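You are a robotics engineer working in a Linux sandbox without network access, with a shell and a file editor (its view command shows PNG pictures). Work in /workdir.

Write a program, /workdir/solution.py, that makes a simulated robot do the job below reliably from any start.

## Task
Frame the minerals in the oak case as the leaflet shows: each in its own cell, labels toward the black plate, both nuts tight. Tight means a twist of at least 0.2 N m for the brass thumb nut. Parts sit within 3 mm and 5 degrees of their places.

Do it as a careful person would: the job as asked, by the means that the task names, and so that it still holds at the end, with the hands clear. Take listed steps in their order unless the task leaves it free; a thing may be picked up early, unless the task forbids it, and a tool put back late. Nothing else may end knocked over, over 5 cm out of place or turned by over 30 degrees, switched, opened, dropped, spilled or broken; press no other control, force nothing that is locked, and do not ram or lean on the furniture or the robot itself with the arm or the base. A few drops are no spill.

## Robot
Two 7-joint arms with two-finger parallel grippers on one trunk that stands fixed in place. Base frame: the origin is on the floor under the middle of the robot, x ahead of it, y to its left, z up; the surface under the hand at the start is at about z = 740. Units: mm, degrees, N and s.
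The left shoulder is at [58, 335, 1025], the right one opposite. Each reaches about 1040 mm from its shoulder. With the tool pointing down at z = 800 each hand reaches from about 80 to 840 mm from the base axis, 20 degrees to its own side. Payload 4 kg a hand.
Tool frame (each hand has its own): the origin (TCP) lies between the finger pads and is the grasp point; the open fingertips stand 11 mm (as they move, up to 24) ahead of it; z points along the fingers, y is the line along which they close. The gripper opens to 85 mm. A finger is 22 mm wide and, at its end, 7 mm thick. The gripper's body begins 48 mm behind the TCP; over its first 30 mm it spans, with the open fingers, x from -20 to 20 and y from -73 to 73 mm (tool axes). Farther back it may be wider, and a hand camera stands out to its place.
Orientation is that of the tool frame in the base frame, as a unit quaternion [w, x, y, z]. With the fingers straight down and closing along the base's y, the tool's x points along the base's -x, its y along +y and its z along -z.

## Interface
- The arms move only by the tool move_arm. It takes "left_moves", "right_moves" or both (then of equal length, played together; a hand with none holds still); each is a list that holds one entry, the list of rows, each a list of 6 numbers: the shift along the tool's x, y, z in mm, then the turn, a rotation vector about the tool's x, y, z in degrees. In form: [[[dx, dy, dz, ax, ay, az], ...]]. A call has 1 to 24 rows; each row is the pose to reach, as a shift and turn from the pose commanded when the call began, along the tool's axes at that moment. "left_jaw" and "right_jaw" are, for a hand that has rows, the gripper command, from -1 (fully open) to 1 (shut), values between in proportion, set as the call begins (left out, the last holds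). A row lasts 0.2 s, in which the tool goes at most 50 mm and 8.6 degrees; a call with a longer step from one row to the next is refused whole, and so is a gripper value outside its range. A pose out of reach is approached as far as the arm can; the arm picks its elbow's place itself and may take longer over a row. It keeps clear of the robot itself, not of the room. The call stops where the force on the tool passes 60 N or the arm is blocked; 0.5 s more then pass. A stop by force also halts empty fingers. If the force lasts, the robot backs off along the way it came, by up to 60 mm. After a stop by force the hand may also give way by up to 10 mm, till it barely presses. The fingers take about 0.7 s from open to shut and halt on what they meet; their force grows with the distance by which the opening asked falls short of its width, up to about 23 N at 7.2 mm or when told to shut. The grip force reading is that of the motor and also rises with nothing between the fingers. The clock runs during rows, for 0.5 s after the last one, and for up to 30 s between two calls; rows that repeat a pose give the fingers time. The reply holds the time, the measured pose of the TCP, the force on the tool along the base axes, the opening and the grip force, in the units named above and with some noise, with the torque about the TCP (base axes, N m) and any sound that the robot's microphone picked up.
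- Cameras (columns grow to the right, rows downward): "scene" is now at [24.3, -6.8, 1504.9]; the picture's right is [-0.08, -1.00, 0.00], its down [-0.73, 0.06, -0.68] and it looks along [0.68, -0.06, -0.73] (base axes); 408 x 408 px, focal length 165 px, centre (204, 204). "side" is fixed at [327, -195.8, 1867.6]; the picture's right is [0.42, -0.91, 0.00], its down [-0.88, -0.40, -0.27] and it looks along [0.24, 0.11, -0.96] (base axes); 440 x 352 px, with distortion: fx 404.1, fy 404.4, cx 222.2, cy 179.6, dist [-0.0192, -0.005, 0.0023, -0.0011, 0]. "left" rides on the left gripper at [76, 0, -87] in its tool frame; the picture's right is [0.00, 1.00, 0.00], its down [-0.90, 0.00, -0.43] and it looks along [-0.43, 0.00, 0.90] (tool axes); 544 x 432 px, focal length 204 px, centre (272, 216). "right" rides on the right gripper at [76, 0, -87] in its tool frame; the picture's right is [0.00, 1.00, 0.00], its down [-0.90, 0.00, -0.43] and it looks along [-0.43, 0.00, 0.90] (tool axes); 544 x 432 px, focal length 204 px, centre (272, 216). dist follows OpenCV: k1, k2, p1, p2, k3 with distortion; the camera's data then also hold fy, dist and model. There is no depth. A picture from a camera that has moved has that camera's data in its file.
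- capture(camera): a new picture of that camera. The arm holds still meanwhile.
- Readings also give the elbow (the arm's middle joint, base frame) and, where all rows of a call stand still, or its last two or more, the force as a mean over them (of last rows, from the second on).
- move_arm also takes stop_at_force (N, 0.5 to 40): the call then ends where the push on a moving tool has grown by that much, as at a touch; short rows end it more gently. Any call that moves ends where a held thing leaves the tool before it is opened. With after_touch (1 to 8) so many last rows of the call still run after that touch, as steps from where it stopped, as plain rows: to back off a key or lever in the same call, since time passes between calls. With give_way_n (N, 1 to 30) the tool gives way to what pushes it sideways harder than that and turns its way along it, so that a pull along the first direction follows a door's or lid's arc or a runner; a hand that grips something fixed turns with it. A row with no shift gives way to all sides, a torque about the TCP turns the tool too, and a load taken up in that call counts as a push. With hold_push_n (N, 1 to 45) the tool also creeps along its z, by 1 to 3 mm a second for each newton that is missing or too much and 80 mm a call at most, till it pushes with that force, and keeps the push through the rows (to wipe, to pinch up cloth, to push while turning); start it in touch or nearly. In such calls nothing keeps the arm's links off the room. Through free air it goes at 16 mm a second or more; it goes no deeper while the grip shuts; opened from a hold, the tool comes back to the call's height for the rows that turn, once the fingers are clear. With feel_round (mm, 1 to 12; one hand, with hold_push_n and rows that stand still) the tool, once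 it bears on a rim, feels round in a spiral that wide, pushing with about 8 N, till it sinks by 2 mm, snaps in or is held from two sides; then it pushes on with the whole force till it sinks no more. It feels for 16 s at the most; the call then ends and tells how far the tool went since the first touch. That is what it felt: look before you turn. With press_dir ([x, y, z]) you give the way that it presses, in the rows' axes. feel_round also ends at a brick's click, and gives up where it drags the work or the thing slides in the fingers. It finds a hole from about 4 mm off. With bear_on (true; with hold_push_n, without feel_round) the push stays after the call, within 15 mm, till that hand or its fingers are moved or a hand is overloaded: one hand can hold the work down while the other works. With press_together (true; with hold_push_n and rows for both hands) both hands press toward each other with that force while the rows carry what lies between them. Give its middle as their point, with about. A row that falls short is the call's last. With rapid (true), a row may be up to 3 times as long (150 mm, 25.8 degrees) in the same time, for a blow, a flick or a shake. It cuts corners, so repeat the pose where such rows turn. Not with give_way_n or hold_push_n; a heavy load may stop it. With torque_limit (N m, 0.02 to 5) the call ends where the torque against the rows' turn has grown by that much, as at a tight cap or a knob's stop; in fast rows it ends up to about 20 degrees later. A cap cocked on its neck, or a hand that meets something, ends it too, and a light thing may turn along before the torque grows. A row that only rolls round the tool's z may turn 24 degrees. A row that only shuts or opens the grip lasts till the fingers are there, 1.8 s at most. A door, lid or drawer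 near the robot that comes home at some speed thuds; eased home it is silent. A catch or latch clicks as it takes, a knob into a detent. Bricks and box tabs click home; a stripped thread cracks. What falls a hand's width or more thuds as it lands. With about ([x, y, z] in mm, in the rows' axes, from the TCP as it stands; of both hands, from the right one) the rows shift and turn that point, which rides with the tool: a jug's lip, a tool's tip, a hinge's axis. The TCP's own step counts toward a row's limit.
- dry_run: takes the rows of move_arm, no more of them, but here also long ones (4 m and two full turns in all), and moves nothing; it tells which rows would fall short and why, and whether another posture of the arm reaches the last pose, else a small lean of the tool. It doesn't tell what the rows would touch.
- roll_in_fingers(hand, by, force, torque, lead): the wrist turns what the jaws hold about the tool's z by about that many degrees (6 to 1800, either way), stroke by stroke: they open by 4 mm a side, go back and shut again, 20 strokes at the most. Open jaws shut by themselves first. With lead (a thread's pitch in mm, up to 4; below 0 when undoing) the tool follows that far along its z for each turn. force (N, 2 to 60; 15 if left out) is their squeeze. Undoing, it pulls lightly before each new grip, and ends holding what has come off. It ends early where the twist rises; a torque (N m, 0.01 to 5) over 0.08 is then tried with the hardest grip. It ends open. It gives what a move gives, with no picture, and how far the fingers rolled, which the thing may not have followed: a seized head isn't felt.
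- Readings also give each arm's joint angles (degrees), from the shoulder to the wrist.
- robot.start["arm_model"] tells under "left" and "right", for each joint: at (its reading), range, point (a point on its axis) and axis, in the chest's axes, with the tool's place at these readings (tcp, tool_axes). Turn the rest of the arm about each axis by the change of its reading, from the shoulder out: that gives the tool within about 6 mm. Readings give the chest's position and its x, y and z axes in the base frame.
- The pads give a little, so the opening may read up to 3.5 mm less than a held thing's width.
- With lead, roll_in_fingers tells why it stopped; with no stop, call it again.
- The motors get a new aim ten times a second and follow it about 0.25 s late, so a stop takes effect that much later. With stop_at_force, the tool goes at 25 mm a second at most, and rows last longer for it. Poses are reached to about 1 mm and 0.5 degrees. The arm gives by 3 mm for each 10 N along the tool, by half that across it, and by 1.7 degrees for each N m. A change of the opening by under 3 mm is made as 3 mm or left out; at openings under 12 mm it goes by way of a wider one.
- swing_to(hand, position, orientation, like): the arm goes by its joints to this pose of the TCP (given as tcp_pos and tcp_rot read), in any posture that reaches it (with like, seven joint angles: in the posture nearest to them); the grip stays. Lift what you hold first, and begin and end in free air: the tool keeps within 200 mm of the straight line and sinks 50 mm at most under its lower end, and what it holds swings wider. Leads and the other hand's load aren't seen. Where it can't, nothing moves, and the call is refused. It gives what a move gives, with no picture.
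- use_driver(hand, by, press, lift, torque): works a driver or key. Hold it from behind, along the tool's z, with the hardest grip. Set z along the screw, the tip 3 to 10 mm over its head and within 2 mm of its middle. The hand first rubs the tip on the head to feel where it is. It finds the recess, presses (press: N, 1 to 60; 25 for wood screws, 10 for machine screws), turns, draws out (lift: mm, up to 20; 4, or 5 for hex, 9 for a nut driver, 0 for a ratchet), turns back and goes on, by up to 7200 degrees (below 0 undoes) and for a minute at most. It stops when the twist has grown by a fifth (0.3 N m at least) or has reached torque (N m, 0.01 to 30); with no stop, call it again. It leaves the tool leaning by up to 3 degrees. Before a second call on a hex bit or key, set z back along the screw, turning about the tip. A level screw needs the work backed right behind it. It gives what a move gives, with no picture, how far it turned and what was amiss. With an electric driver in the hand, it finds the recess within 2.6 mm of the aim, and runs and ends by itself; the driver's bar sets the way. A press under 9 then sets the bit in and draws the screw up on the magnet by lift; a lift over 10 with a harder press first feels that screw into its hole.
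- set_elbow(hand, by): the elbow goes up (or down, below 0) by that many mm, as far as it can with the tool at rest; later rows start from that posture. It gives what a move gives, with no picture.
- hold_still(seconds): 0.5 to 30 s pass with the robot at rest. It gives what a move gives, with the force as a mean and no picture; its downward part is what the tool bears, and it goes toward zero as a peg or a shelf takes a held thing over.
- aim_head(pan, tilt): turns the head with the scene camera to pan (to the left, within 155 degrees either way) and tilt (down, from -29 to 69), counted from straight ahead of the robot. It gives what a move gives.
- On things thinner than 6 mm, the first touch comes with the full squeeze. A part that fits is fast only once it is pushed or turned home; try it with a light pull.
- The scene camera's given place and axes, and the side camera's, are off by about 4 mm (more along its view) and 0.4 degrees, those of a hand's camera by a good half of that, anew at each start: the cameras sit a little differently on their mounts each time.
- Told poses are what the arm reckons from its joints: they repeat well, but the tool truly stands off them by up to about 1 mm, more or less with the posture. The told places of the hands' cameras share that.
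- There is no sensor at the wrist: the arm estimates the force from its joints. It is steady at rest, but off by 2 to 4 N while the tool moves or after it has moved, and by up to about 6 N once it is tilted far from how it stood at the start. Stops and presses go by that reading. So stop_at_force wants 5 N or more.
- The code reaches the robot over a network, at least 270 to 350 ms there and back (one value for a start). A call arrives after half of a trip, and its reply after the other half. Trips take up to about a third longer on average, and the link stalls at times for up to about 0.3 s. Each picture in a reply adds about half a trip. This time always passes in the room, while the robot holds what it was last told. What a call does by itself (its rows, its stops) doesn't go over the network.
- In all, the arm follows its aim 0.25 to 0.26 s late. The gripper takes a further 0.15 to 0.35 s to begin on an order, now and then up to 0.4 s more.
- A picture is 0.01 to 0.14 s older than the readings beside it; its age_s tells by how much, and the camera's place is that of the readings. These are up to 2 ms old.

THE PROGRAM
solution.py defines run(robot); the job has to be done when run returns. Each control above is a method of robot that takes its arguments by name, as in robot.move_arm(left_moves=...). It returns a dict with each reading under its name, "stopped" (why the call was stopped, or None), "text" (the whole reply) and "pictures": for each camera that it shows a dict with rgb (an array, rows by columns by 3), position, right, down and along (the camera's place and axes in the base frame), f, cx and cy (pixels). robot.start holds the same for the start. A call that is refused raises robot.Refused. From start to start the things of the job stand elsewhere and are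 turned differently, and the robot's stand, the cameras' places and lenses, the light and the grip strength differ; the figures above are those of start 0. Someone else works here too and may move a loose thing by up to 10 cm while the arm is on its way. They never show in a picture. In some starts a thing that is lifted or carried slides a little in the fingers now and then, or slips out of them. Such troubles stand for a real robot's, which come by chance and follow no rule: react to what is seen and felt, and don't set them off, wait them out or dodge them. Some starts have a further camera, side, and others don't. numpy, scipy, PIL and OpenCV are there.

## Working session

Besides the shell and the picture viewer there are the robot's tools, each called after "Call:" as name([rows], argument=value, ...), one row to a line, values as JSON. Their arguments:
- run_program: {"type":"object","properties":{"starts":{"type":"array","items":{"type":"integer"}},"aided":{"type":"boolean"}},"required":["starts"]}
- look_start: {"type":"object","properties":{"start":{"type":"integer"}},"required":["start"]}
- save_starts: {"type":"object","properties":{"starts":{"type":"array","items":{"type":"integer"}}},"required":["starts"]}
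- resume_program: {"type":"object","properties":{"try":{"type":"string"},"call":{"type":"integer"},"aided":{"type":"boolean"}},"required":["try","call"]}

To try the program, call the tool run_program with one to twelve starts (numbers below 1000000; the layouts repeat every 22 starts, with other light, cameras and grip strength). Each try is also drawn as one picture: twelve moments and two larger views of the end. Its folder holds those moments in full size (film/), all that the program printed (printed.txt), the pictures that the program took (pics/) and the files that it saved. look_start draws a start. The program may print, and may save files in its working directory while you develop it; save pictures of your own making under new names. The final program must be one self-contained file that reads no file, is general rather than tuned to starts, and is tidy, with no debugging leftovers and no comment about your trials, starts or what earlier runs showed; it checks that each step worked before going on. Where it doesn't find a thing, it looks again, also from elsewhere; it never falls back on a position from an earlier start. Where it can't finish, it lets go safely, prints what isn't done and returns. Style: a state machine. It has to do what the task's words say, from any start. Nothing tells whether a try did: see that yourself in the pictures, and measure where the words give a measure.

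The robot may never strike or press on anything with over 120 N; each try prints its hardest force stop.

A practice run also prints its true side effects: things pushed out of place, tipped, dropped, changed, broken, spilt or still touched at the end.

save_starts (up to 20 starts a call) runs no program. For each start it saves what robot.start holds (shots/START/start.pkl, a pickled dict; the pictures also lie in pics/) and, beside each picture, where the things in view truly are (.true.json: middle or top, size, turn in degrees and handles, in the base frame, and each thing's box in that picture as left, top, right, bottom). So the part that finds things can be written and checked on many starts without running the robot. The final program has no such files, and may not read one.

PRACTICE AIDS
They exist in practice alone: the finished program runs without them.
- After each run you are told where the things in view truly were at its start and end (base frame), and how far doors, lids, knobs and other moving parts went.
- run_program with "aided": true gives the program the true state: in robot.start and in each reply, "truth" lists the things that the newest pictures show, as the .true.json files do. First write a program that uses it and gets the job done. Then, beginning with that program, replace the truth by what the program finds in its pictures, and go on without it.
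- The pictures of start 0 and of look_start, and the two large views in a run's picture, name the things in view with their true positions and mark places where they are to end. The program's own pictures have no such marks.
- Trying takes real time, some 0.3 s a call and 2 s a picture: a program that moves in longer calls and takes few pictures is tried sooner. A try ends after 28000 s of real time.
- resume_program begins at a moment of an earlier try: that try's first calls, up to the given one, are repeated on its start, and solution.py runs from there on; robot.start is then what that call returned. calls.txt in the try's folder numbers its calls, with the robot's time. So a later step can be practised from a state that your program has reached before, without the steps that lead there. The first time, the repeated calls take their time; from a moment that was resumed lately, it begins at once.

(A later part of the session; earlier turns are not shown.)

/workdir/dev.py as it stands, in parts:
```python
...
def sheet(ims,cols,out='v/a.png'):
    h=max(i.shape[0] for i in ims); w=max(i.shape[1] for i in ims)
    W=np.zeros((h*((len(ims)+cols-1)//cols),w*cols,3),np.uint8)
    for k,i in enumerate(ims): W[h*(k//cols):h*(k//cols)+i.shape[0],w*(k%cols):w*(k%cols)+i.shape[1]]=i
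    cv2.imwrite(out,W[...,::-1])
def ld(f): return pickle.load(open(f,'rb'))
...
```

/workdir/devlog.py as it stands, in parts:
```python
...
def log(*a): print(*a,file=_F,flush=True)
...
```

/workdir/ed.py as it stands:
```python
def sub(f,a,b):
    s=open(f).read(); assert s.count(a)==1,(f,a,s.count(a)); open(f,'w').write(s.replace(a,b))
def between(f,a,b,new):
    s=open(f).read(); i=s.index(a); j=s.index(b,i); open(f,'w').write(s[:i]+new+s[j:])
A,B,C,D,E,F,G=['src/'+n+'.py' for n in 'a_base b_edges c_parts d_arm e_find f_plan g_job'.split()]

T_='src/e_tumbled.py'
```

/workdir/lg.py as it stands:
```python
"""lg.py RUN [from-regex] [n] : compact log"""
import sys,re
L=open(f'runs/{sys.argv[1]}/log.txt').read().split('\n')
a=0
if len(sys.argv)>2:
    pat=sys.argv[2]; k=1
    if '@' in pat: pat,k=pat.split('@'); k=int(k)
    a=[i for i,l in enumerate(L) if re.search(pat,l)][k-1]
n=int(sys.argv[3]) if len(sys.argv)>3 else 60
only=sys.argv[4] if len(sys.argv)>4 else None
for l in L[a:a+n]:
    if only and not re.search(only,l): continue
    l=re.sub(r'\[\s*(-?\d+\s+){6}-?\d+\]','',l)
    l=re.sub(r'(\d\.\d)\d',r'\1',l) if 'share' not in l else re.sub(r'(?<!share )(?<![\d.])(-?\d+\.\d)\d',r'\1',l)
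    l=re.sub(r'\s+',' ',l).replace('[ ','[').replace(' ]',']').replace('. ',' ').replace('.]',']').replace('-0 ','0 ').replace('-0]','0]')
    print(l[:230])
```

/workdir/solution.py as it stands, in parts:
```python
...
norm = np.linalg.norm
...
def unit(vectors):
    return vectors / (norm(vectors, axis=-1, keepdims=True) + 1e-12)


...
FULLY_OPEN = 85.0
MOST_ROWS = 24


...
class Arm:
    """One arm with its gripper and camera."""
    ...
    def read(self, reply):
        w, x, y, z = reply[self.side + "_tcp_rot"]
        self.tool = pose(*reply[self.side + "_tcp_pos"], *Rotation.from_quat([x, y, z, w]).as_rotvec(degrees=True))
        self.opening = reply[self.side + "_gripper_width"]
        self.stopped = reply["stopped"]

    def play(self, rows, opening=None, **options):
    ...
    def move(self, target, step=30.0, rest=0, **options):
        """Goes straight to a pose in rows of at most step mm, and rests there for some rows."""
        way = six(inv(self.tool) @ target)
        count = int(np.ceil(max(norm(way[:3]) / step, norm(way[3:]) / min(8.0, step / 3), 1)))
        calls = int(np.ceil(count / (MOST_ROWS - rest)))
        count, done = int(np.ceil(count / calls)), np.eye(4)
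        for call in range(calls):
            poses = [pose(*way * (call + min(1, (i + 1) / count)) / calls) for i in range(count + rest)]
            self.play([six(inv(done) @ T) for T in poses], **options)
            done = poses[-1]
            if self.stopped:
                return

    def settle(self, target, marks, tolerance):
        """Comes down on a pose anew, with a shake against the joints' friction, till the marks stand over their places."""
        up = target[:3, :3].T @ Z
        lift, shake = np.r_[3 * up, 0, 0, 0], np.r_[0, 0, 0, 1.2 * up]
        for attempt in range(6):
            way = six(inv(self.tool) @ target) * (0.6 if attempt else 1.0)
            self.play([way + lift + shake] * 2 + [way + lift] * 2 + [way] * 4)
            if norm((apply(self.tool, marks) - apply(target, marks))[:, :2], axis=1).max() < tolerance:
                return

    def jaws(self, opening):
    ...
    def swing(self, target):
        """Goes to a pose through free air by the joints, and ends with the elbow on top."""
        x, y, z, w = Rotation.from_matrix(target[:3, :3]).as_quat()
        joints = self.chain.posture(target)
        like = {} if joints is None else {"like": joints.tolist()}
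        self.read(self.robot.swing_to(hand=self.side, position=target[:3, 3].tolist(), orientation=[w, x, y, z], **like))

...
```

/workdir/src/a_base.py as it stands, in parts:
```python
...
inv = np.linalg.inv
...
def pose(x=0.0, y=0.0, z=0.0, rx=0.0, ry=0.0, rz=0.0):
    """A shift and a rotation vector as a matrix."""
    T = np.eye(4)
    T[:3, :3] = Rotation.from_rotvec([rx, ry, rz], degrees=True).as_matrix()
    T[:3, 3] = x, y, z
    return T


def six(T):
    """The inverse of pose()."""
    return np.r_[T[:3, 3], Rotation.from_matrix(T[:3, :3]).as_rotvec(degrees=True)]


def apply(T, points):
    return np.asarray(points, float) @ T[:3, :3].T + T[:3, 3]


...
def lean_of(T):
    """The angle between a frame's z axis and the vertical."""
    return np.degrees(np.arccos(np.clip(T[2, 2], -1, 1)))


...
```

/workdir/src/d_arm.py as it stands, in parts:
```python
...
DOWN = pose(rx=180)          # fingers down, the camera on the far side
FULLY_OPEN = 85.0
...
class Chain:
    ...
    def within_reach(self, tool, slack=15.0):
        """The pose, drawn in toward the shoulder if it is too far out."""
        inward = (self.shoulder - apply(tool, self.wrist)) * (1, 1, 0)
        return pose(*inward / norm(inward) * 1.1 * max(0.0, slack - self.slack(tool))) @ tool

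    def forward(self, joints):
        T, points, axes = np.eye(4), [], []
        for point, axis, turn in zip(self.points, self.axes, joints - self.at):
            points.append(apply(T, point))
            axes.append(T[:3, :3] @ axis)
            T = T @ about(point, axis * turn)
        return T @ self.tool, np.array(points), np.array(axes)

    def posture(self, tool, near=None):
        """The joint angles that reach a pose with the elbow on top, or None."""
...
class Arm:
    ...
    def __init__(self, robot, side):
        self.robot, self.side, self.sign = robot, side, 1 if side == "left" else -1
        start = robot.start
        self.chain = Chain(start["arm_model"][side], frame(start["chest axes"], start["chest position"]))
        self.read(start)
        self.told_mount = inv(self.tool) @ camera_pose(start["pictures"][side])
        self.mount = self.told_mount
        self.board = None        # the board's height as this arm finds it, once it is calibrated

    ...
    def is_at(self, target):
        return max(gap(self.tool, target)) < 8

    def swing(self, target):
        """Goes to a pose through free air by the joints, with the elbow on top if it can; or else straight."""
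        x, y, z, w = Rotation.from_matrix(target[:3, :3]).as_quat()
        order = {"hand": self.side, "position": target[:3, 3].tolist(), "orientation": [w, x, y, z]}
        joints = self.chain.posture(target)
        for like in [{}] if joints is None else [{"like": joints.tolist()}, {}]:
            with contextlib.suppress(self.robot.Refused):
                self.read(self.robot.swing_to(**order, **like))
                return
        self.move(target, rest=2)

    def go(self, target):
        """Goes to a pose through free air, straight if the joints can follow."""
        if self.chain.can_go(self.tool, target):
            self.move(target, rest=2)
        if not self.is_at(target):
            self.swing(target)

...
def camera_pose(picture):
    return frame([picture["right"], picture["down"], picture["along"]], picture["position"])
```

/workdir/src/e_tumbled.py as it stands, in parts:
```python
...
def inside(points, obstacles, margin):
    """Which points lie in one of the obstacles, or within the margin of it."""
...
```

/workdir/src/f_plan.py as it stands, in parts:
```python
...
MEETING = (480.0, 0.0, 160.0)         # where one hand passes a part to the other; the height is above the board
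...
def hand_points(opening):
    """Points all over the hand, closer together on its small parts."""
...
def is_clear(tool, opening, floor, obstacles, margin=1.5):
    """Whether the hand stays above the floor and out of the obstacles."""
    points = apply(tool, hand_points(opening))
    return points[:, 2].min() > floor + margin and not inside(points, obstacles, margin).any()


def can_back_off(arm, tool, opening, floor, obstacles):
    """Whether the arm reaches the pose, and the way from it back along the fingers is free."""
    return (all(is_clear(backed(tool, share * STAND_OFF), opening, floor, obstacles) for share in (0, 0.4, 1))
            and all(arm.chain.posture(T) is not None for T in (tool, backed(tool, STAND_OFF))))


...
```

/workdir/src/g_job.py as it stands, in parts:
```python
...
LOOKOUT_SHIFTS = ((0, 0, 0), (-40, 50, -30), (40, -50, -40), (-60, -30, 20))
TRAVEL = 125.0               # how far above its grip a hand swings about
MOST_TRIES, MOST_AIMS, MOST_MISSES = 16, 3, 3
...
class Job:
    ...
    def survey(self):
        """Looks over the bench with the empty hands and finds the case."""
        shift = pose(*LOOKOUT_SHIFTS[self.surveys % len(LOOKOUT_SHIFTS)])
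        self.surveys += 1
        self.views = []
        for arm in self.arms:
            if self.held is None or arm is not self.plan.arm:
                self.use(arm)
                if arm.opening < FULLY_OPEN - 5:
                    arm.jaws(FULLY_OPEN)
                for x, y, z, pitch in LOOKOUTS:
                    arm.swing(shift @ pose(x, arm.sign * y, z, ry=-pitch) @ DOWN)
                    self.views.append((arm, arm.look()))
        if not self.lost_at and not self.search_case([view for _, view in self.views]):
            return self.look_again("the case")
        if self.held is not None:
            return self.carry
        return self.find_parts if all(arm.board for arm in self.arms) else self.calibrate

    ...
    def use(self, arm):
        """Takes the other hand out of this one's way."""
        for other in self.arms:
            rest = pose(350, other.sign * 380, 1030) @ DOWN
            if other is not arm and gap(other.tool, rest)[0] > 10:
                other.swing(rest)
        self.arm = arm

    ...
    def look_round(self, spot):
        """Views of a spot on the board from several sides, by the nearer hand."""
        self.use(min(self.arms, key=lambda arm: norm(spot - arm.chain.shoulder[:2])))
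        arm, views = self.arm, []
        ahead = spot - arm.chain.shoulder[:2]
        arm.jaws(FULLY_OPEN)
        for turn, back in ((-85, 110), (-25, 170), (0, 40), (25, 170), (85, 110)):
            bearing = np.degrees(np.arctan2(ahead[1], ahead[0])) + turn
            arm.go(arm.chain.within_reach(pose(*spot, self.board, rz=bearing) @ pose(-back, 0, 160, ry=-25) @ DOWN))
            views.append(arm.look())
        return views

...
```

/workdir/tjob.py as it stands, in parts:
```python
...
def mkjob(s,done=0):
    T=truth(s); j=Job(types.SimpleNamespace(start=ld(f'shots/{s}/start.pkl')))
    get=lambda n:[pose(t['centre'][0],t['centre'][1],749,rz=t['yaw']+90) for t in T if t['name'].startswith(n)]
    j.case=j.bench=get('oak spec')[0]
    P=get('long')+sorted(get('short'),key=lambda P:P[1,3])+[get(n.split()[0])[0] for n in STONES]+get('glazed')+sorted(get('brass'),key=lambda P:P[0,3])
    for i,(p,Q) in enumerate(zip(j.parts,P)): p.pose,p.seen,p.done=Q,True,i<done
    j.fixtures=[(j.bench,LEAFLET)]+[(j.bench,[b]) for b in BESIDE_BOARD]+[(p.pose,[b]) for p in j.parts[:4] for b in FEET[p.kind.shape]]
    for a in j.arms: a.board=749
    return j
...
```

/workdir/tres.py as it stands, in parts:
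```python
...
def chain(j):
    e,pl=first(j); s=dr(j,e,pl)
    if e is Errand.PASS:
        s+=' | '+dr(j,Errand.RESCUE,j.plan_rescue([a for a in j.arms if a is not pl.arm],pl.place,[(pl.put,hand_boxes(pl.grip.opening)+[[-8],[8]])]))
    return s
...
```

```bash
cd /workdir && grep "was blocked" runs/034_start*/log.txt | cut -c1-220; cat > t.py <<'E'
from tjob import *
import re
for run in sorted(glob.glob('runs/03[2-7]*')):
    s=int(run.split('start')[1]); j=mkjob(s%22); worst={}
    for l in open(run+'/log.txt'):
        m=re.match(r'  #(\d+) (\S+) ([lr]) .*\[\s*((?:-?\d+\s+){6}-?\d+)\]',l)
        if not m: continue
        a=j.arms[m[3]=='l']; q=np.array(m[4].split(),float); T,P,_=a.chain.forward(q); e=apply(inv(j.bench),P[3])
        k=(m[3],m[2].split('<')[-1])
        if 'blocked' in l: print('   BLOCKED',m[1],P[3].round(),e.round())
        if abs(e[1])>abs(worst.get(k,(0,))[0]): worst[k]=(round(e[1]),round(e[2]),int(q[2]))
    print(run[5:],sorted(worst.items(),key=lambda kv:-kv[1][0])[:3],sorted(worst.items(),key=lambda kv:kv[1][0])[:1])
E
python t.py
```

```text
runs/034_start3/log.txt:  #237 go<look_round<recover l 519.0 [523.6 291.  920.6] [-16.7 -17.7 -86.7] F [ 0.7 -0.8 -0.9] w 85.0 0.0 [-38  38 -46  95   5  55  84] stopped in row 14 (left hand): the arm was blocked (upper a
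runs/034_start7/log.txt:  #160 go<look_round<recover l 379.0 [556.2 348.7 906.8] [-20.1 -18.9 -89.2] F [-0.6  1.1 -1.7] w 85.2 0.1 [-38  44 -37  84   0  64  98] stopped in row 3 (left hand): the arm was blocked 
032_start1 [(('l', 'survey'), (359, 693, -3)), (('l', 'calibrate'), (351, 697, 4)), (('l', 'withdraw'), (351, 697, 12))] [(('r', 'survey'), (-347, 690, -4))]
032_start2 [(('l', 'approach'), (327, 392, -4)), (('l', 'grasp'), (327, 371, -4)), (('l', 'lift'), (327, 378, -4))] [(('r', 'survey'), (-387, 690, 0))]
032_start3 [(('l', 'approach'), (427, 546, 1)), (('l', 'grasp'), (427, 529, 0)), (('l', 'lift'), (427, 541, 0))] [(('r', 'grasp'), (-297, 399, -2))]
032_start4 [(('l', 'survey'), (460, 697, 0)), (('l', 'calibrate'), (460, 697, 3)), (('l', 'choose'), (460, 697, 6))] [(('r', 'grasp'), (-285, 440, -2))]
032_start5 [(('l', 'grasp'), (393, 563, 0)), (('l', 'approach'), (392, 584, 0)), (('l', 'lift'), (392, 578, 0))] [(('r', 'carry'), (-319, 623, -43))]
032_start6 [(('l', 'survey'), (424, 696, -4)), (('l', 'calibrate'), (424, 696, 3)), (('l', 'choose'), (424, 696, 6))] [(('r', 'grasp'), (-301, 420, -4))]
033_start1 [(('l', 'grasp'), (387, 612, 0)), (('l', 'lift'), (383, 629, 0)), (('l', 'approach'), (381, 583, 1))] [(('r', 'verify'), (-329, 615, -44))]
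033_start2 [(('l', 'grasp'), (364, 598, 1)), (('l', 'lift'), (362, 552, 0)), (('l', 'approach'), (361, 557, 0))] [(('r', 'survey'), (-350, 697, 17))]
   BLOCKED 237 [ 256.  493. 1359.] [-265.  565.  610.]
034_start3 [(('l', 'recover'), (565, 610, -46)), (('l', 'survey'), (422, 696, 15)), (('l', 'calibrate'), (421, 697, 3))] [(('r', 'recover'), (-340, 448, -6))]
034_start4 [(('l', 'recover'), (490, 667, -35)), (('l', 'choose'), (461, 697, 18)), (('l', 'survey'), (460, 697, 0))] [(('r', 'recover'), (-482, 538, -40))]
   BLOCKED 160 [ 284.  514. 1330.] [-231.  593.  581.]
034_start7 [(('l', 'recover'), (593, 581, -37)), (('l', 'survey'), (434, 693, -4)), (('l', 'withdraw'), (432, 696, 13))] [(('r', 'recover'), (-392, 527, -46))]
034_start9 [(('l', 'recover'), (542, 526, -34)), (('l', 'grasp'), (391, 603, 0)), (('l', 'lift'), (389, 616, 0))] [(('r', 'recover'), (-573, 491, -70))]
035_start3 [(('l', 'survey'), (423, 696, 16)), (('r', 'survey'), (-248, 697, 14))] [(('r', 'survey'), (-248, 697, 14))]
035_start4 [(('l', 'survey'), (460, 697, 0)), (('r', 'survey'), (-211, 697, 15))] [(('r', 'survey'), (-211, 697, 15))]
036_start3 [(('l', 'grasp'), (446, 517, -3)), (('l', 'approach'), (444, 541, -3)), (('l', 'lift'), (439, 535, -3))] [(('r', 'seek'), (-386, 636, -61))]
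036_start4 [(('l', 'look_round'), (461, 697, 22)), (('l', 'survey'), (460, 697, 0)), (('l', 'calibrate'), (460, 697, 3))] [(('r', 'seek'), (-406, 484, -54))]
   BLOCKED 317 [ 364.  525. 1240.] [-155.  589.  491.]
   BLOCKED 328 [ 391.  525. 1195.] [-128.  588.  446.]
   BLOCKED 330 [ 389.  524. 1201.] [-131.  586.  452.]
   BLOCKED 332 [ 386.  522. 1208.] [-133.  585.  459.]
037_start3 [(('l', 'seek'), (589, 491, -73)), (('l', 'look_round'), (451, 584, -1)), (('l', 'survey'), (424, 693, -4))] [(('r', 'seek'), (-355, 643, -51))]
037_start4 [(('l', 'grasp'), (497, 563, -8)), (('l', 'lift'), (490, 579, -6)), (('l', 'approach'), (484, 589, -5))] [(('r', 'hand_over'), (-579, 152, -72))]
```

View /workdir/runs/037_start3/film.png

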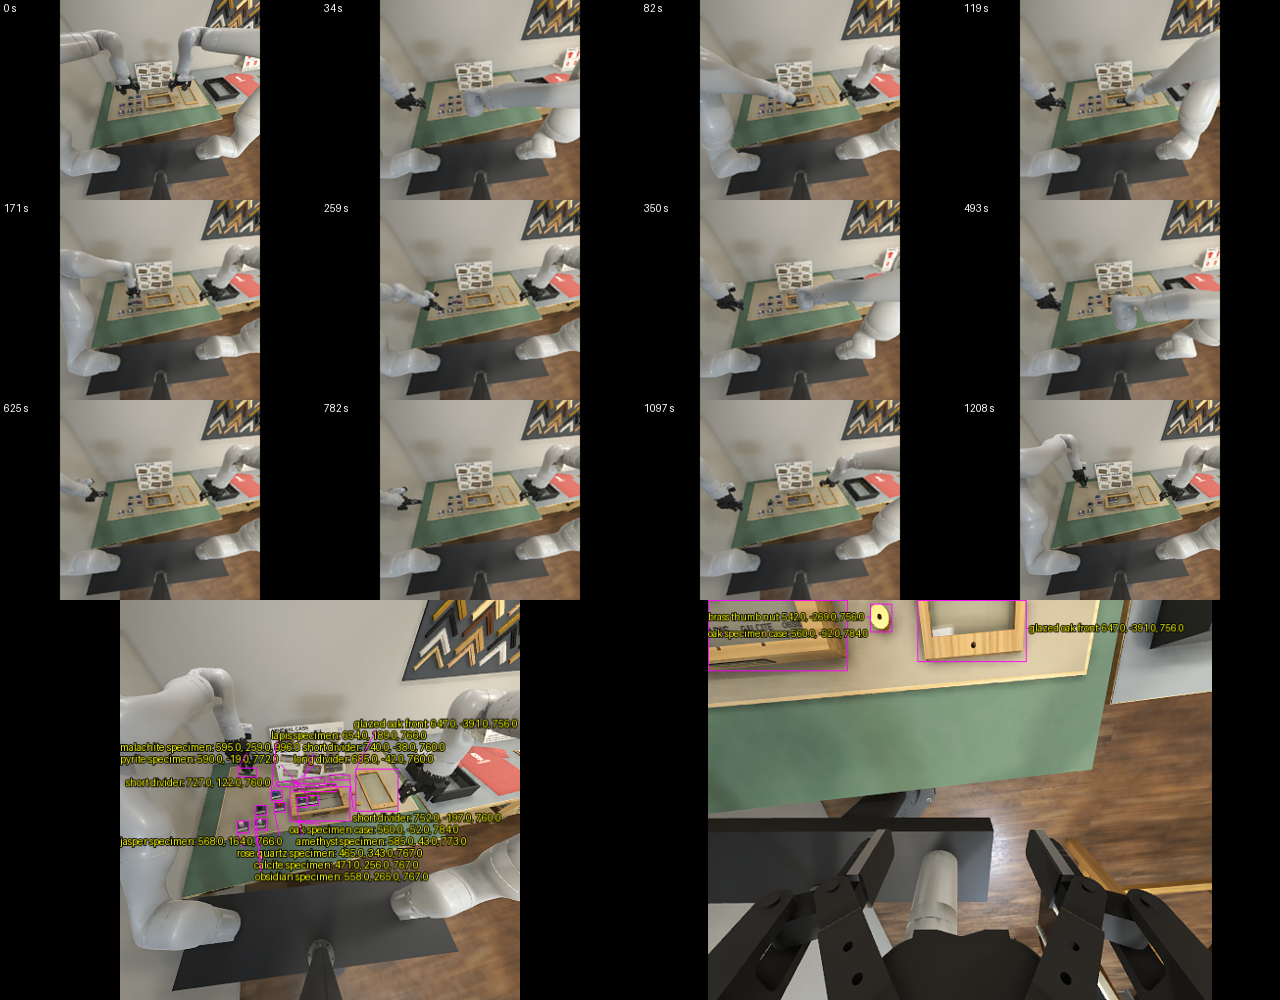

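```bash
cd /workdir && cat > t.py <<'E'
from tjob import *
import re
for s in range(22):
    j=mkjob(s); a=j.arms[1]; out=[]
    for sh in LOOKOUT_SHIFTS:
        T=pose(*sh)@pose(470,400,1020,ry=-30)@DOWN; q=a.chain.posture(T); e=apply(inv(j.bench),a.chain.forward(q)[1][3])
        out.append((round(apply(inv(j.bench)@T,hand_points(85))[:,1].max()),round(e[1])))
    T=pose(350,380,1030)@DOWN
    print(s,six(j.bench)[[0,1,5]].round(),'shoulder',apply(inv(j.bench),a.chain.shoulder).round(),out,'rest',round(apply(inv(j.bench)@T,hand_points(85))[:,1].max()))
worst={}
for run in sorted(glob.glob('runs/0[1-3]*')):
    if not os.path.exists(run+'/log.txt'): continue
    s=int(run.split('start')[1]); j=mkjob(s%22)
    for l in open(run+'/log.txt'):
        m=re.match(r'  #(\d+) (\S+) ([lr]) .*\[\s*((?:-?\d+\s+){6}-?\d+)\]',l)
        if not m or m[3]!='l' or 'swing' in l or 'look_round' in l: continue
        a=j.arms[1]; q=np.array(m[4].split(),float); T,P,_=a.chain.forward(q); e=apply(inv(j.bench),P[3])
        if e[1]>worst.get(s%22,(0,))[0]: worst[s%22]=(round(e[1]),int(q[2]),m[2])
print(worst)
E
python t.py
```

```text
0 [ 563. -104.    1.] shoulder [-497.  448.  276.] [(582, 446), (633, 445), (532, 451), (554, 431)] rest 564
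1 [546. -33.  -2.] shoulder [-499.  351.  276.] [(506, 349), (554, 347), (457, 357), (474, 330)] rest 483
2 [641. 111.   9.] shoulder [-539.  312.  276.] [(396, 312), (452, 310), (341, 308), (376, 308)] rest 389
3 [560. -52.   4.] shoulder [-473.  421.  276.] [(537, 420), (589, 418), (484, 421), (511, 409)] rest 523
4 [ 546. -133.   -1.] shoulder [-493.  460.  276.] [(607, 458), (657, 456), (558, 464), (576, 440)] rest 586
5 [536. -76.  -4.] shoulder [-505.  376.  276.] [(546, 374), (593, 373), (499, 384), (512, 352)] rest 519
6 [ 575. -107.   -2.] shoulder [-530.  424.  276.] [(579, 422), (627, 420), (530, 429), (547, 403)] rest 556
7 [556. -62.   4.] shoulder [-469.  431.  276.] [(546, 430), (599, 428), (494, 431), (521, 419)] rest 533
8 [603. -32. -13.] shoulder [-614.  235.  276.] [(464, 232), (503, 231), (424, 250), (421, 198)] rest 423
9 [606. -47.  -2.] shoulder [-561.  363.  276.] [(518, 360), (566, 359), (469, 368), (486, 341)] rest 494
10 [580.  38.   7.] shoulder [-477.  357.  276.] [(455, 357), (510, 356), (401, 356), (433, 351)] rest 445
11 [562. -66.   7.] shoulder [-452.  459.  276.] [(556, 458), (611, 457), (502, 457), (534, 452)] rest 546
12 [568. -82.  -4.] shoulder [-537.  381.  276.] [(549, 378), (596, 377), (502, 388), (515, 357)] rest 523
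13 [ 593. -171.   -5.] shoulder [-575.  458.  276.] [(633, 455), (680, 454), (587, 466), (598, 432)] rest 605
14 [582. -71.   1.] shoulder [-515.  415.  276.] [(550, 413), (601, 412), (499, 418), (521, 399)] rest 531
15 [561. -51.  -3.] shoulder [-520.  360.  276.] [(521, 357), (569, 356), (473, 366), (488, 337)] rest 496
16 [576. -52. -11.] shoulder [-581.  282.  276.] [(497, 278), (538, 277), (455, 294), (456, 247)] rest 459
17 [ 587. -118.   -1.] shoulder [-535.  444.  276.] [(592, 442), (641, 440), (542, 448), (561, 424)] rest 570
18 [ 530. -116.  -10.] shoulder [-542.  363.  276.] [(572, 359), (614, 358), (529, 375), (532, 330)] rest 536
19 [ 579. -140.    0.] shoulder [-519.  475.  276.] [(616, 473), (666, 472), (566, 479), (586, 457)] rest 596
20 [565.  28.   6.] shoulder [-473.  358.  276.] [(461, 357), (515, 356), (407, 357), (438, 349)] rest 450
21 [ 591. -118.   -5.] shoulder [-570.  405.  276.] [(581, 402), (627, 401), (534, 413), (546, 379)] rest 553
{0: (426, 0, 'jaws<approach'), 3: (446, -3, 'take_hold<grasp'), 1: (387, 0, 'grasp'), 2: (364, 1, 'jaws<grasp'), 4: (497, -8, 'jaws<take_hold<grasp'), 5: (393, 0, 'grasp'), 6: (415, 1, 'approach'), 7: (420, 1, 'jaws<approach'), 9: (391, 0, 'grasp')}
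```

```bash
cd /workdir && cat > t.py <<'E'
from tjob import *
ims=[]
for s in (13,19,4,3,2,8):
    j=mkjob(s); p=ld(f'shots/{s}/start.pkl')['pictures']['scene']; C=camera_pose(p)
    xs=np.arange(600,-400,-4.); ys=np.arange(900,-1300,-4.)
    G=np.stack(np.broadcast_arrays(xs[:,None],ys[None],-9),-1); L=apply(inv(C)@j.bench,G); uv=(p['f']*L[...,:2]/L[...,2:]+[p['cx']-.5,p['cy']-.5]).astype(np.float32)
    im=cv2.remap(p['rgb'],uv,None,cv2.INTER_CUBIC)
    for y in (529,600,700,-529,-600,-700):
        for r in range(0,250,8): im[r,int((900-y)/4)]=(255,0,0)
    cv2.putText(im,str(s),(200,20),0,.7,(255,255,0),2); ims.append(im)
sheet(ims,2)
E
python t.py
```

```text
(no output)
```

View /workdir/v/a.png

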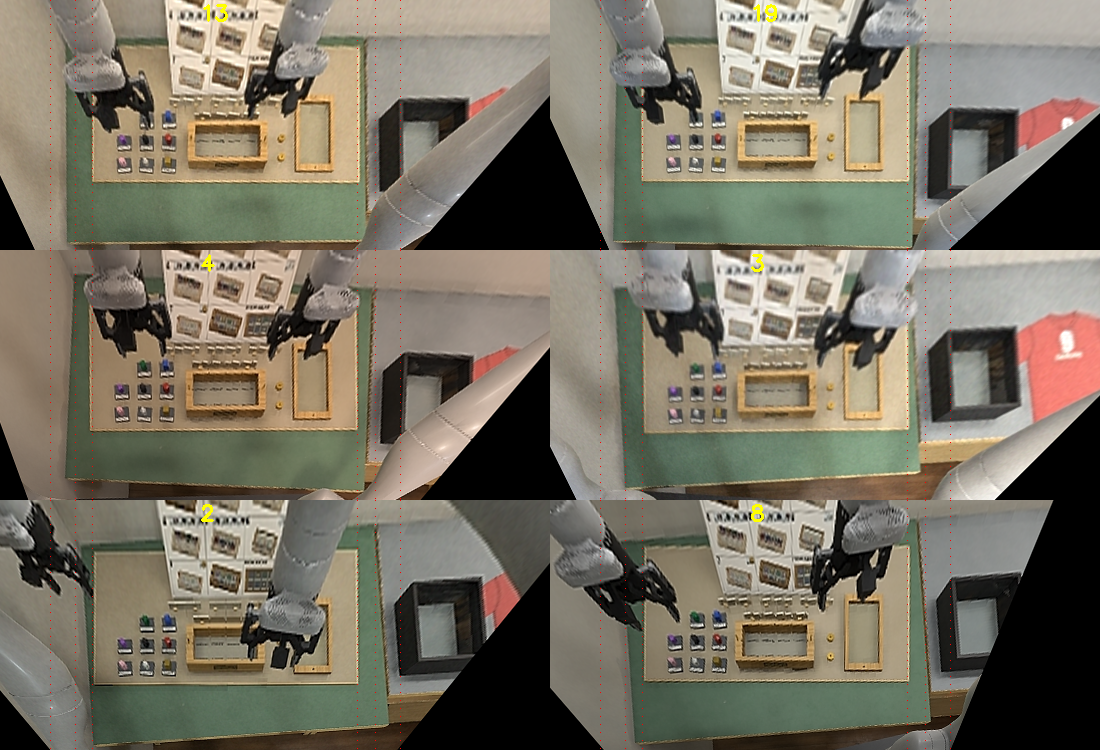

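```bash
cd /workdir && cat > t.py <<'E'
from ed import *
sub(D,'MOST_ROWS = 24\n','MOST_ROWS, MOST_TURN = 24, 31.0          # in one call\n')
sub(D,'''        self.stopped = reply["stopped"]
''','''        self.elbow = np.array(reply[self.side + "_elbow"])
        self.stopped = reply["stopped"]
''')
sub(D,'''        calls = int(np.ceil(count / (MOST_ROWS - rest)))
''','''        calls = int(np.ceil(max(count / (MOST_ROWS - rest), norm(way[3:]) / MOST_TURN)))
''')
sub(D,'''            if self.stopped:
                return

''','''            if self.stopped:
                return
            if norm(way[3:]) > MOST_TURN:
                self.keep_elbow_up()

    def keep_elbow_up(self):
        """A long turn of the hand swings the elbow out, toward the walls."""
        across = unit(np.cross(apply(self.tool, self.chain.wrist) - self.chain.shoulder, Z))
        if abs((self.elbow - self.chain.shoulder) @ across) > 35:
            with contextlib.suppress(self.robot.Refused):
                self.read(self.robot.set_elbow(hand=self.side, by=150))

''')
E
python t.py; python build.py final; cat >> solution.py <<'E'


def run(robot):
    import time
    np.set_printoptions(suppress=True, precision=1, linewidth=220)
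    a=Arm(robot,'left'); r=Arm(robot,'right'); rd=Arm.read
    def read(s,rep):
        rd(s,rep); across = unit(np.cross(apply(s.tool, s.chain.wrist) - s.chain.shoulder, Z))
        import sys
        print(sys._getframe(1).f_code.co_name,rep['time'],six(s.tool@DOWN),'off %.0f'%((s.elbow - s.chain.shoulder) @ across),np.array(rep[s.side+'_joint angles']).round(),rep['stopped'] or '')
    Arm.read=read
    r.swing(pose(350,-400,1030)@DOWN)
    a.swing(pose(600,50,900,rz=45)@pose(ry=-25)@DOWN)
    a.move(pose(560,0,900,rz=-45)@pose(ry=-25)@DOWN,rest=2)
    a.move(pose(600,50,900,rz=45)@pose(ry=-25)@DOWN,rest=2)
    a.swing(pose(604.8,200,963.5,rz=-13.7)@DOWN)
    a.swing(pose(631.8,210,948.5,rz=4)@pose(ry=-45)@DOWN)
E
```

```text
undefined set() {'start'} unused set() set()
1907 lines
```

Call:
run_program(starts=[3], aided=true)

```text
start 3: the program ran to its end; ended at 51 s after 14 calls; force stops 0; side effects: none; picture: runs/038_start3/film.png
truly, at the start (base frame, mm): oak specimen case middle [560.0, -52.0, 784.0], turned -86.0 degrees; long divider middle [685.0, -42.0, 760.0], turned -86.0 degrees; short divider middle [727.0, 122.0, 760.0], turned -86.0 degrees; short divider middle [740.0, -38.0, 760.0], turned -86.0 degrees; short divider middle [752.0, -197.0, 760.0], turned -86.0 degrees; amethyst specimen middle [552.0, 350.0, 767.0], turned -83.0 degrees; pyrite specimen middle [478.0, 168.0, 766.0], turned -90.0 degrees; malachite specimen middle [647.0, 269.0, 766.0], turned -84.0 degrees; rose quartz specimen middle [465.0, 343.0, 767.0], turned -81.0 degrees; jasper specimen middle [566.0, 175.0, 766.0], turned -88.0 degrees; lapis specimen middle [654.0, 181.0, 766.0], turned -82.0 degrees; calcite specimen middle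 [471.0, 256.0, 767.0], turned -91.0 degrees; obsidian specimen middle [559.0, 262.0, 767.0], turned -85.0 degrees; glazed oak front middle [647.0, -391.0, 756.0], turned 4.0 degrees; brass thumb nut middle [542.0, -269.0, 756.0], turned -86.0 degrees; brass thumb nut middle [617.0, -263.0, 756.0], turned -86.0 degrees
truly, at the end (base frame, mm): oak specimen case middle [560.0, -52.0, 784.0], turned -86.0 degrees; long divider middle [685.0, -42.0, 760.0], turned -86.0 degrees; short divider middle [727.0, 122.0, 760.0], turned -86.0 degrees; short divider middle [740.0, -38.0, 760.0], turned -86.0 degrees; short divider middle [752.0, -197.0, 760.0], turned -86.0 degrees; amethyst specimen middle [552.0, 350.0, 767.0], turned -83.0 degrees; pyrite specimen middle [478.0, 168.0, 766.0], turned -90.0 degrees; malachite specimen middle [647.0, 269.0, 766.0], turned -84.0 degrees; rose quartz specimen middle [465.0, 343.0, 767.0], turned -81.0 degrees; jasper specimen middle [566.0, 175.0, 766.0], turned -88.0 degrees; lapis specimen middle [654.0, 181.0, 766.0], turned -82.0 degrees; calcite specimen middle [471.0, 256.0, 767.0], turned -91.0 degrees; obsidian specimen middle [559.0, 262.0, 767.0], turned -85.0 degrees; glazed oak front middle [647.0, -391.0, 756.0], turned 4.0 degrees; brass thumb nut middle [542.0, -269.0, 756.0], turned -86.0 degrees; brass thumb nut middle [617.0, -263.0, 756.0], turned -86.0 degrees
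swing 7.3 [ 349.5 -400.2 1030.2   -0.1    0.2   -0.1] off 0 [-23.   1. -10. 109.   0.  70.  14.] 
swing 20.4 [600.6  50.1 899.9  10.2 -23.7  44.3] off 3 [ 41.  46.   3.  70.  26.  64. -96.] 
play 22.4 [586.5  33.1 900.2   3.4 -24.9  14.7] off -19 [ 36.  38.  -6.  86.  34.  46. -77.] 
play 24.4 [573.2  17.1 900.3  -3.2 -25.1 -14.9] off -50 [ 25.  35. -17.  95.  37.  33. -50.] 
keep_elbow_up 26.3 [573.2  16.9 900.4  -3.2 -25.1 -14.9] off -2 [ 36.  33.   1.  96.  18.  29. -34.] 
play 28.3 [560.1   0.  900.8  -9.7 -23.9 -44.1] off -66 [ 15.  35. -23.  96.  16.  27.   0.] 
keep_elbow_up 29.9 [559.9   0.1 900.8  -9.7 -23.9 -44.1] off -39 [ 21.  34. -13.  96.   3.  26.  11.] 
play 31.9 [572.7  16.2 900.3  -3.6 -24.7 -15.2] off 24 [ 42.  33.  11.  96.   4.  28. -23.] 
play 34.0 [586.   32.6 899.5   3.1 -24.9  14.5] off 78 [ 57.  40.  30.  87.   1.  40. -52.] 
keep_elbow_up 35.4 [586.1  32.6 899.8   3.1 -24.9  14.5] off 56 [ 53.  39.  22.  87.   9.  41. -58.] 
play 37.4 [599.   49.9 899.5   9.7 -23.7  43.8] off 78 [ 55.  48.  31.  72.   3.  60. -80.] 
keep_elbow_up 38.7 [599.8  49.8 899.1   9.6 -23.7  43.8] off 56 [ 51.  46.  23.  72.  10.  60. -85.] 
swing 44.0 [604.6 200.3 963.9   0.1   0.  -13.8] off -6 [13. 38. -1. 68.  1. 74. -0.] 
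swing 51.0 [631.4 210.3 948.7   1.5 -44.9   3.9] off -9 [  19.   25.   -3.  115.   95.   18. -114.]
```

```bash
cd /workdir && cat > t.py <<'E'
from ed import *
sub(G,'TRAVEL = 125.0 ','LEFTMOST = 345.0             # of a hand that looks round or rests: a wall may stand just beyond the shoulder\nTRAVEL = 125.0 ')
sub(G,'''        shift = pose(*LOOKOUT_SHIFTS[self.surveys % len(LOOKOUT_SHIFTS)])
''','''        dx, dy, dz = LOOKOUT_SHIFTS[self.surveys % len(LOOKOUT_SHIFTS)]
''')
sub(G,'arm.swing(shift @ pose(x, arm.sign * y, z, ry=-pitch) @ DOWN)','arm.swing(pose(x + dx, min(arm.sign * y + dy, LEFTMOST), z + dz, ry=-pitch) @ DOWN)')
sub(G,'pose(350, other.sign * 380, 1030)','pose(350, min(other.sign * 400, LEFTMOST), 1030)')
sub(G,'''            arm.go(arm.chain.within_reach(pose(*spot, self.board, rz=bearing) @ pose(-back, 0, 160, ry=-25) @ DOWN))
''','''            tool = arm.chain.within_reach(pose(*spot, self.board, rz=bearing) @ pose(-back, 0, 160, ry=-25) @ DOWN)
            arm.swing(drawn_clear(tool, self.fixtures))
''')
sub(F,'''def can_back_off(''','''def drawn_clear(tool, obstacles):
    """The pose, drawn toward the middle of the room as far as it takes for the open hand to be well clear."""
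    for _ in range(20):
        if not is_clear(tool, FULLY_OPEN, 0, obstacles, 10):
            tool = pose(*20 * unit(MEETING[:2] - tool[:2, 3])) @ tool
    return tool


def can_back_off(''')
E
python t.py; cat > t.py <<'E'
from tjob import *
rng=np.random.default_rng(0); rows=[]
for s in range(22):
    j=mkjob(s)
    for k in range(8):
        loc=np.array([rng.uniform(-120,210),rng.uniform(-450,480),0]); spot=apply(j.bench,loc)[:2]
        arm=min(j.arms,key=lambda a:norm(spot-a.chain.shoulder[:2])); ahead=spot-arm.chain.shoulder[:2]
        q0=arm.chain.posture(pose(380,0,1000,ry=-35)@DOWN if arm.sign>0 else pose(350,-400,1030)@DOWN); low=999; hit=0; none=0; ymax=0; dev=0
        for turn, back in ((-85, 110), (-25, 170), (0, 40), (25, 170), (85, 110),(-85,110)):
            b=np.degrees(np.arctan2(ahead[1], ahead[0])) + turn
            T=drawn_clear(arm.chain.within_reach(pose(*spot, j.board, rz=b) @ pose(-back, 0, 160, ry=-25) @ DOWN),j.fixtures)
            q=arm.chain.posture(T)
            if q is None: none+=1; continue
            a0=arm.chain.forward(q0)[0][:3,3]
            for f in np.linspace(0,1,9):
                U=arm.chain.forward(q0+f*(q-q0))[0]; P=apply(U,hand_points(85)); low=min(low,P[:,2].min()-j.board); hit+=inside(P,j.fixtures[:1],0).any(); ymax=max(ymax,apply(inv(j.bench),P)[:,1].max())
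                dev=max(dev,norm(U[:3,3]-(a0+f*(T[:3,3]-a0))))
            q0=q
        rows.append((s,*loc[:2],low,hit,none,ymax,dev))
R=np.array(rows).round(); print(R[np.argsort(R[:,3])[:5]]); print(R[R[:,4]>0]); print((R[:,5]>0).sum(),R[R[:,5]>0][:8]); print(R[np.argsort(-R[:,6])[:5]]); print(R[np.argsort(-R[:,7])[:4]])
E
python t.py
```

```text
[[   0.   90. -199.  116.    0.    0.   90.   62.]
 [   0.   80.  228.  116.    0.    0.  516.   33.]
 [   0.  121. -287.  116.    0.    0.    0.   60.]
 [   1.  107.  -88.  116.    0.    0.  188.   95.]
 [   1.   83.  -93.  116.    0.    0.  182.   89.]]
[]
7 [[   1. -111. -334.  119.    0.    3.    0.   35.]
 [   3.  -92.  324.  118.    0.    2.  554.   58.]
 [   4.  -54.  426.  117.    0.    1.  553.   53.]
 [   5. -115.  353.  118.    0.    2.  561.   58.]
 [  12. -118.  269.  119.    0.    2.  558.   48.]
 [  15.  -98.  327.  118.    0.    2.  553.   51.]
 [  20.  -66.  372.  118.    0.    2.  561.   61.]]
[[ 19. -57. 353. 117.   0.   0. 612.  45.]
 [  6. -71. 455. 117.   0.   0. 600.  51.]
 [ 18. -80. 418. 117.   0.   0. 599.  48.]
 [  6.  26. 416. 117.   0.   0. 598.  37.]
 [ 15. -60. 446. 117.   0.   0. 596.  48.]]
[[   7.  130.   27.  116.    0.    0.  289.  130.]
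 [   2.   76. -136.  116.    0.    0.  107.  127.]
 [   2.   53. -161.  116.    0.    0.  100.  127.]
 [   2.   69. -151.  116.    0.    0.  101.  126.]]
```

```bash
cd /workdir && grep -B2 REFUSED runs/030_start0/log.txt | cut -c1-420; cat > t.py <<'E'
from tjob import *
j=mkjob(3); a=j.arms[1]
for q0,q1 in (([8,39,-1,66,1,79,5],[12.2,23,0,118,112,12.6,-124.6]),([13,38,-1,68,1,74,0],[19,25,-3,115,95,18,-114])):
    q0,q1=np.array(q0,float),np.array(q1,float); A,B=a.chain.forward(q0)[0],a.chain.forward(q1)[0]
    for f in np.linspace(0,1,7):
        U=a.chain.forward(q0+f*(q1-q0))[0]; print(U[:3,3].round(),round(lean_of(U@DOWN)),round(norm(U[:3,3]-(A+f*(B-A))[:3,3])),end=' | ')
    print()
E
python t.py
```

```text
    pic137 see_part TILE share 0.62 n 39 d [-0.04  0.86  0.    0.45  0.05 -0.54] inhand [ 13.15  -3.84   5.21  -3.83 -38.87   0.49] seat [-96.56  71.59  77.35   0.15  -0.03  -1.39] TRUE tilt 29 foot 65 yaw -3
    pic137 refit_case CASE share 0.94 n 314 d [ 0.07  0.2  -0.35  0.    0.    0.03] at [ 556.52 -104.43  748.38    0.67]
  REFUSED move_arm row 1 steps farther than a row can; nothing moved {}
[601. 250. 962.] 4 0 | [622. 333. 956.] 18 81 | [650. 387. 972.] 33 137 | [678. 402. 993.] 44 160 | [ 693.  378. 1001.] 51 144 | [682. 328. 986.] 51 90 | [632. 270. 949.] 45 0 | 
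[605. 200. 960.] 0 0 | [623. 259. 951.] 15 61 | [644. 298. 957.] 28 102 | [664. 309. 968.] 38 118 | [674. 291. 973.] 44 107 | [665. 252. 966.] 46 67 | [628. 204. 944.] 44 0 | 
```

```bash
cd /workdir && cat > t.py <<'E'
from ed import *
between(D,'    def swing(self, target):','    def go(self','''    def try_swing(self, target, **options):
        x, y, z, w = Rotation.from_matrix(target[:3, :3]).as_quat()
        with contextlib.suppress(self.robot.Refused):
            self.read(self.robot.swing_to(hand=self.side, position=target[:3, 3].tolist(), orientation=[w, x, y, z], **options))

    def swing(self, target):
        """Goes to a pose through free air: by the joints, to end with the elbow on top; or else straight, or in any posture."""
        joints = self.chain.posture(target)
        if joints is not None:
            self.try_swing(target, like=joints.tolist())
        if not self.is_at(target):
            self.move(target, rest=2)
        if not self.is_at(target):
            self.try_swing(target)

''')
between(F,'def drawn_clear(','def can_back_off(','''def drawn_clear(arm, tool, obstacles):
    """The pose, drawn toward the robot's middle till the arm reaches it and the open hand is well clear."""
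    for _ in range(20):
        if arm.chain.posture(tool) is not None and is_clear(tool, FULLY_OPEN, 0, obstacles, 10):
            break
        tool = pose(*20 * unit(MEETING[:2] - tool[:2, 3])) @ tool
    return tool


''')
sub(G,'drawn_clear(tool, self.fixtures)','drawn_clear(arm, tool, self.fixtures)')
E
python t.py; python lg.py 037_start4 "choose long" 2000 "PLAN|DROP|locate|refit_case.*share 0\.[0-5]|case \[|blocked|force" | cut -c1-170 | head -70
```

```text
 pic30 locate LYING_LONG merit 649 share 1.00 at [114 2 2] lean 89 TRUE err [0.2 0.0 0.0] tilt 90
 pic30 locate LYING_LONG merit 525 share 0.89 at [92 2 2] lean 91 TRUE err [0.2 0.1 0.0] tilt 90
 PLAN long divider right aside PUSH w 0/0 cost -23.4 tip [-2 143.2 11] pitch -90 tilt 0 lean 0>0 to [114 -130 2 0 -90 0] yaw pick -1 put -1 slack 51 109
 pic35 locate LYING_LONG merit 713 share 1.00 at [115 -129 2] lean 89 TRUE err [0.3 0.3 -0.0] tilt 90
 pic35 locate LYING_LONG merit 708 share 0.99 at [115 -129 2] lean 88 TRUE err [0.3 0.3 -0.0] tilt 90
 PLAN long divider right aside PASS w 22.0/34 cost 1.0 tip [-2 -35 11] pitch 0 tilt 0 lean 1>90 to [-64 132 160 0 0 -108] yaw pick 89 put -20 slack 139 437
 PLAN long divider left aside RESCUE w 4/32 cost 7.1 tip [0 20 5] pitch 0 tilt 0 lean 0>0 to [136 423 0 0 0 -119] yaw pick -20 put -31 slack 137 85
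 case [540.6 -134.4 748.8 -1.5] 
 PLAN long divider left aside FIT w 4/18 cost 5.1 tip [0 0 6.3] pitch 15 tilt 0 lean 15>15 to [0 0 6 0 0 180] yaw pick -31 put -92 slack 179 116
 PLAN short divider right aside FIT w 4/18 cost 7.0 tip [0 -17 8.1] pitch 25 tilt 0 lean 25>25 to [0 -62 6 0 0 -90] yaw pick 89 put -1 slack 59 379
 DROP lay
 case [540.3 -134.0 748.8 -1.4] 
 PLAN short divider right aside FIT w 4/18 cost 11.5 tip [0 -18 12.6] pitch 25 tilt 0 lean 25>25 to [0 -62 6 0 0 -90] yaw pick 89 put -1 slack 138 380
 PLAN short divider left aside FIT w 4/18 cost 7.0 tip [0 -17 8.1] pitch 25 tilt 0 lean 25>25 to [0 0 6 0 0 -90] yaw pick -91 put -2 slack 46 172
 DROP lay
 case [535.0 -135.6 748.9 -2.3] 
 pic82 locate LYING_SHORT merit 371 share 1.00 at [116 15 3] lean 92 TRUE err [0 -0.2 0.1] tilt 90
 pic82 locate LYING_SHORT merit 370 share 1.00 at [116 15 3] lean 91 TRUE err [0.0 -0.2 0.2] tilt 90
 PLAN short divider right aside PASS w 22.0/34 cost 1.1 tip [-2 35 11] pitch 0 tilt 0 lean 2>90 to [-61 133 160 0 0 -108] yaw pick 102 put 160 slack 87 377
 PLAN short divider left aside RESCUE w 4/32 cost 6.6 tip [0 -20 5] pitch 0 tilt 0 lean 0>0 to [151 382 0 0 0 -119] yaw pick -20 put -31 slack 173 102
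 case [535.3 -135.8 748.8 -2.3] 
 PLAN short divider left aside FIT w 4/18 cost 6.8 tip [0 -17 8.1] pitch 25 tilt 0 lean 25>25 to [0 0 6 0 0 -90] yaw pick -31 put -2 slack 228 171
 PLAN short divider right aside FIT w 4/18 cost 7.0 tip [0 -17 8.1] pitch 25 tilt 0 lean 25>25 to [0 62 6 0 0 -90] yaw pick 89 put -2 slack 66 314
 DROP lay
 case [535.0 -135.5 748.8 -2.3] 
 pic112 locate LYING_SHORT merit 356 share 0.97 at [-2 31 32] lean 92 TRUE err [-0.1 0.5 0.2] tilt 92
 pic112 locate LYING_SHORT merit 320 share 0.92 at [0 53 31] lean 88 TRUE err [-0.1 0.5 0.2] tilt 92
 PLAN short divider right aside PASS w 22.0/34 cost 0.9 tip [-3.7 -35 11] pitch 0 tilt 0 lean 8>90 to [-61 133 160 0 0 -96] yaw pick -8 put -20 slack 176 440
 PLAN short divider left aside RESCUE w 4/32 cost 6.8 tip [0 20 5] pitch 0 tilt 0 lean 0>0 to [136 396 0 0 0 -119] yaw pick -8 put -31 slack 137 82
 case [535.3 -136.1 748.8 -2.3] 
 PLAN short divider left aside FIT w 4/18 cost 6.7 tip [0 -17 8.1] pitch 25 tilt 0 lean 25>25 to [0 62 6 0 0 -90] yaw pick -31 put -2 slack 243 220
```

```bash
cd /workdir && python build.py limit=6000
```

```text
undefined set() {'tag', 'start'} unused set() set()
2068 lines
```

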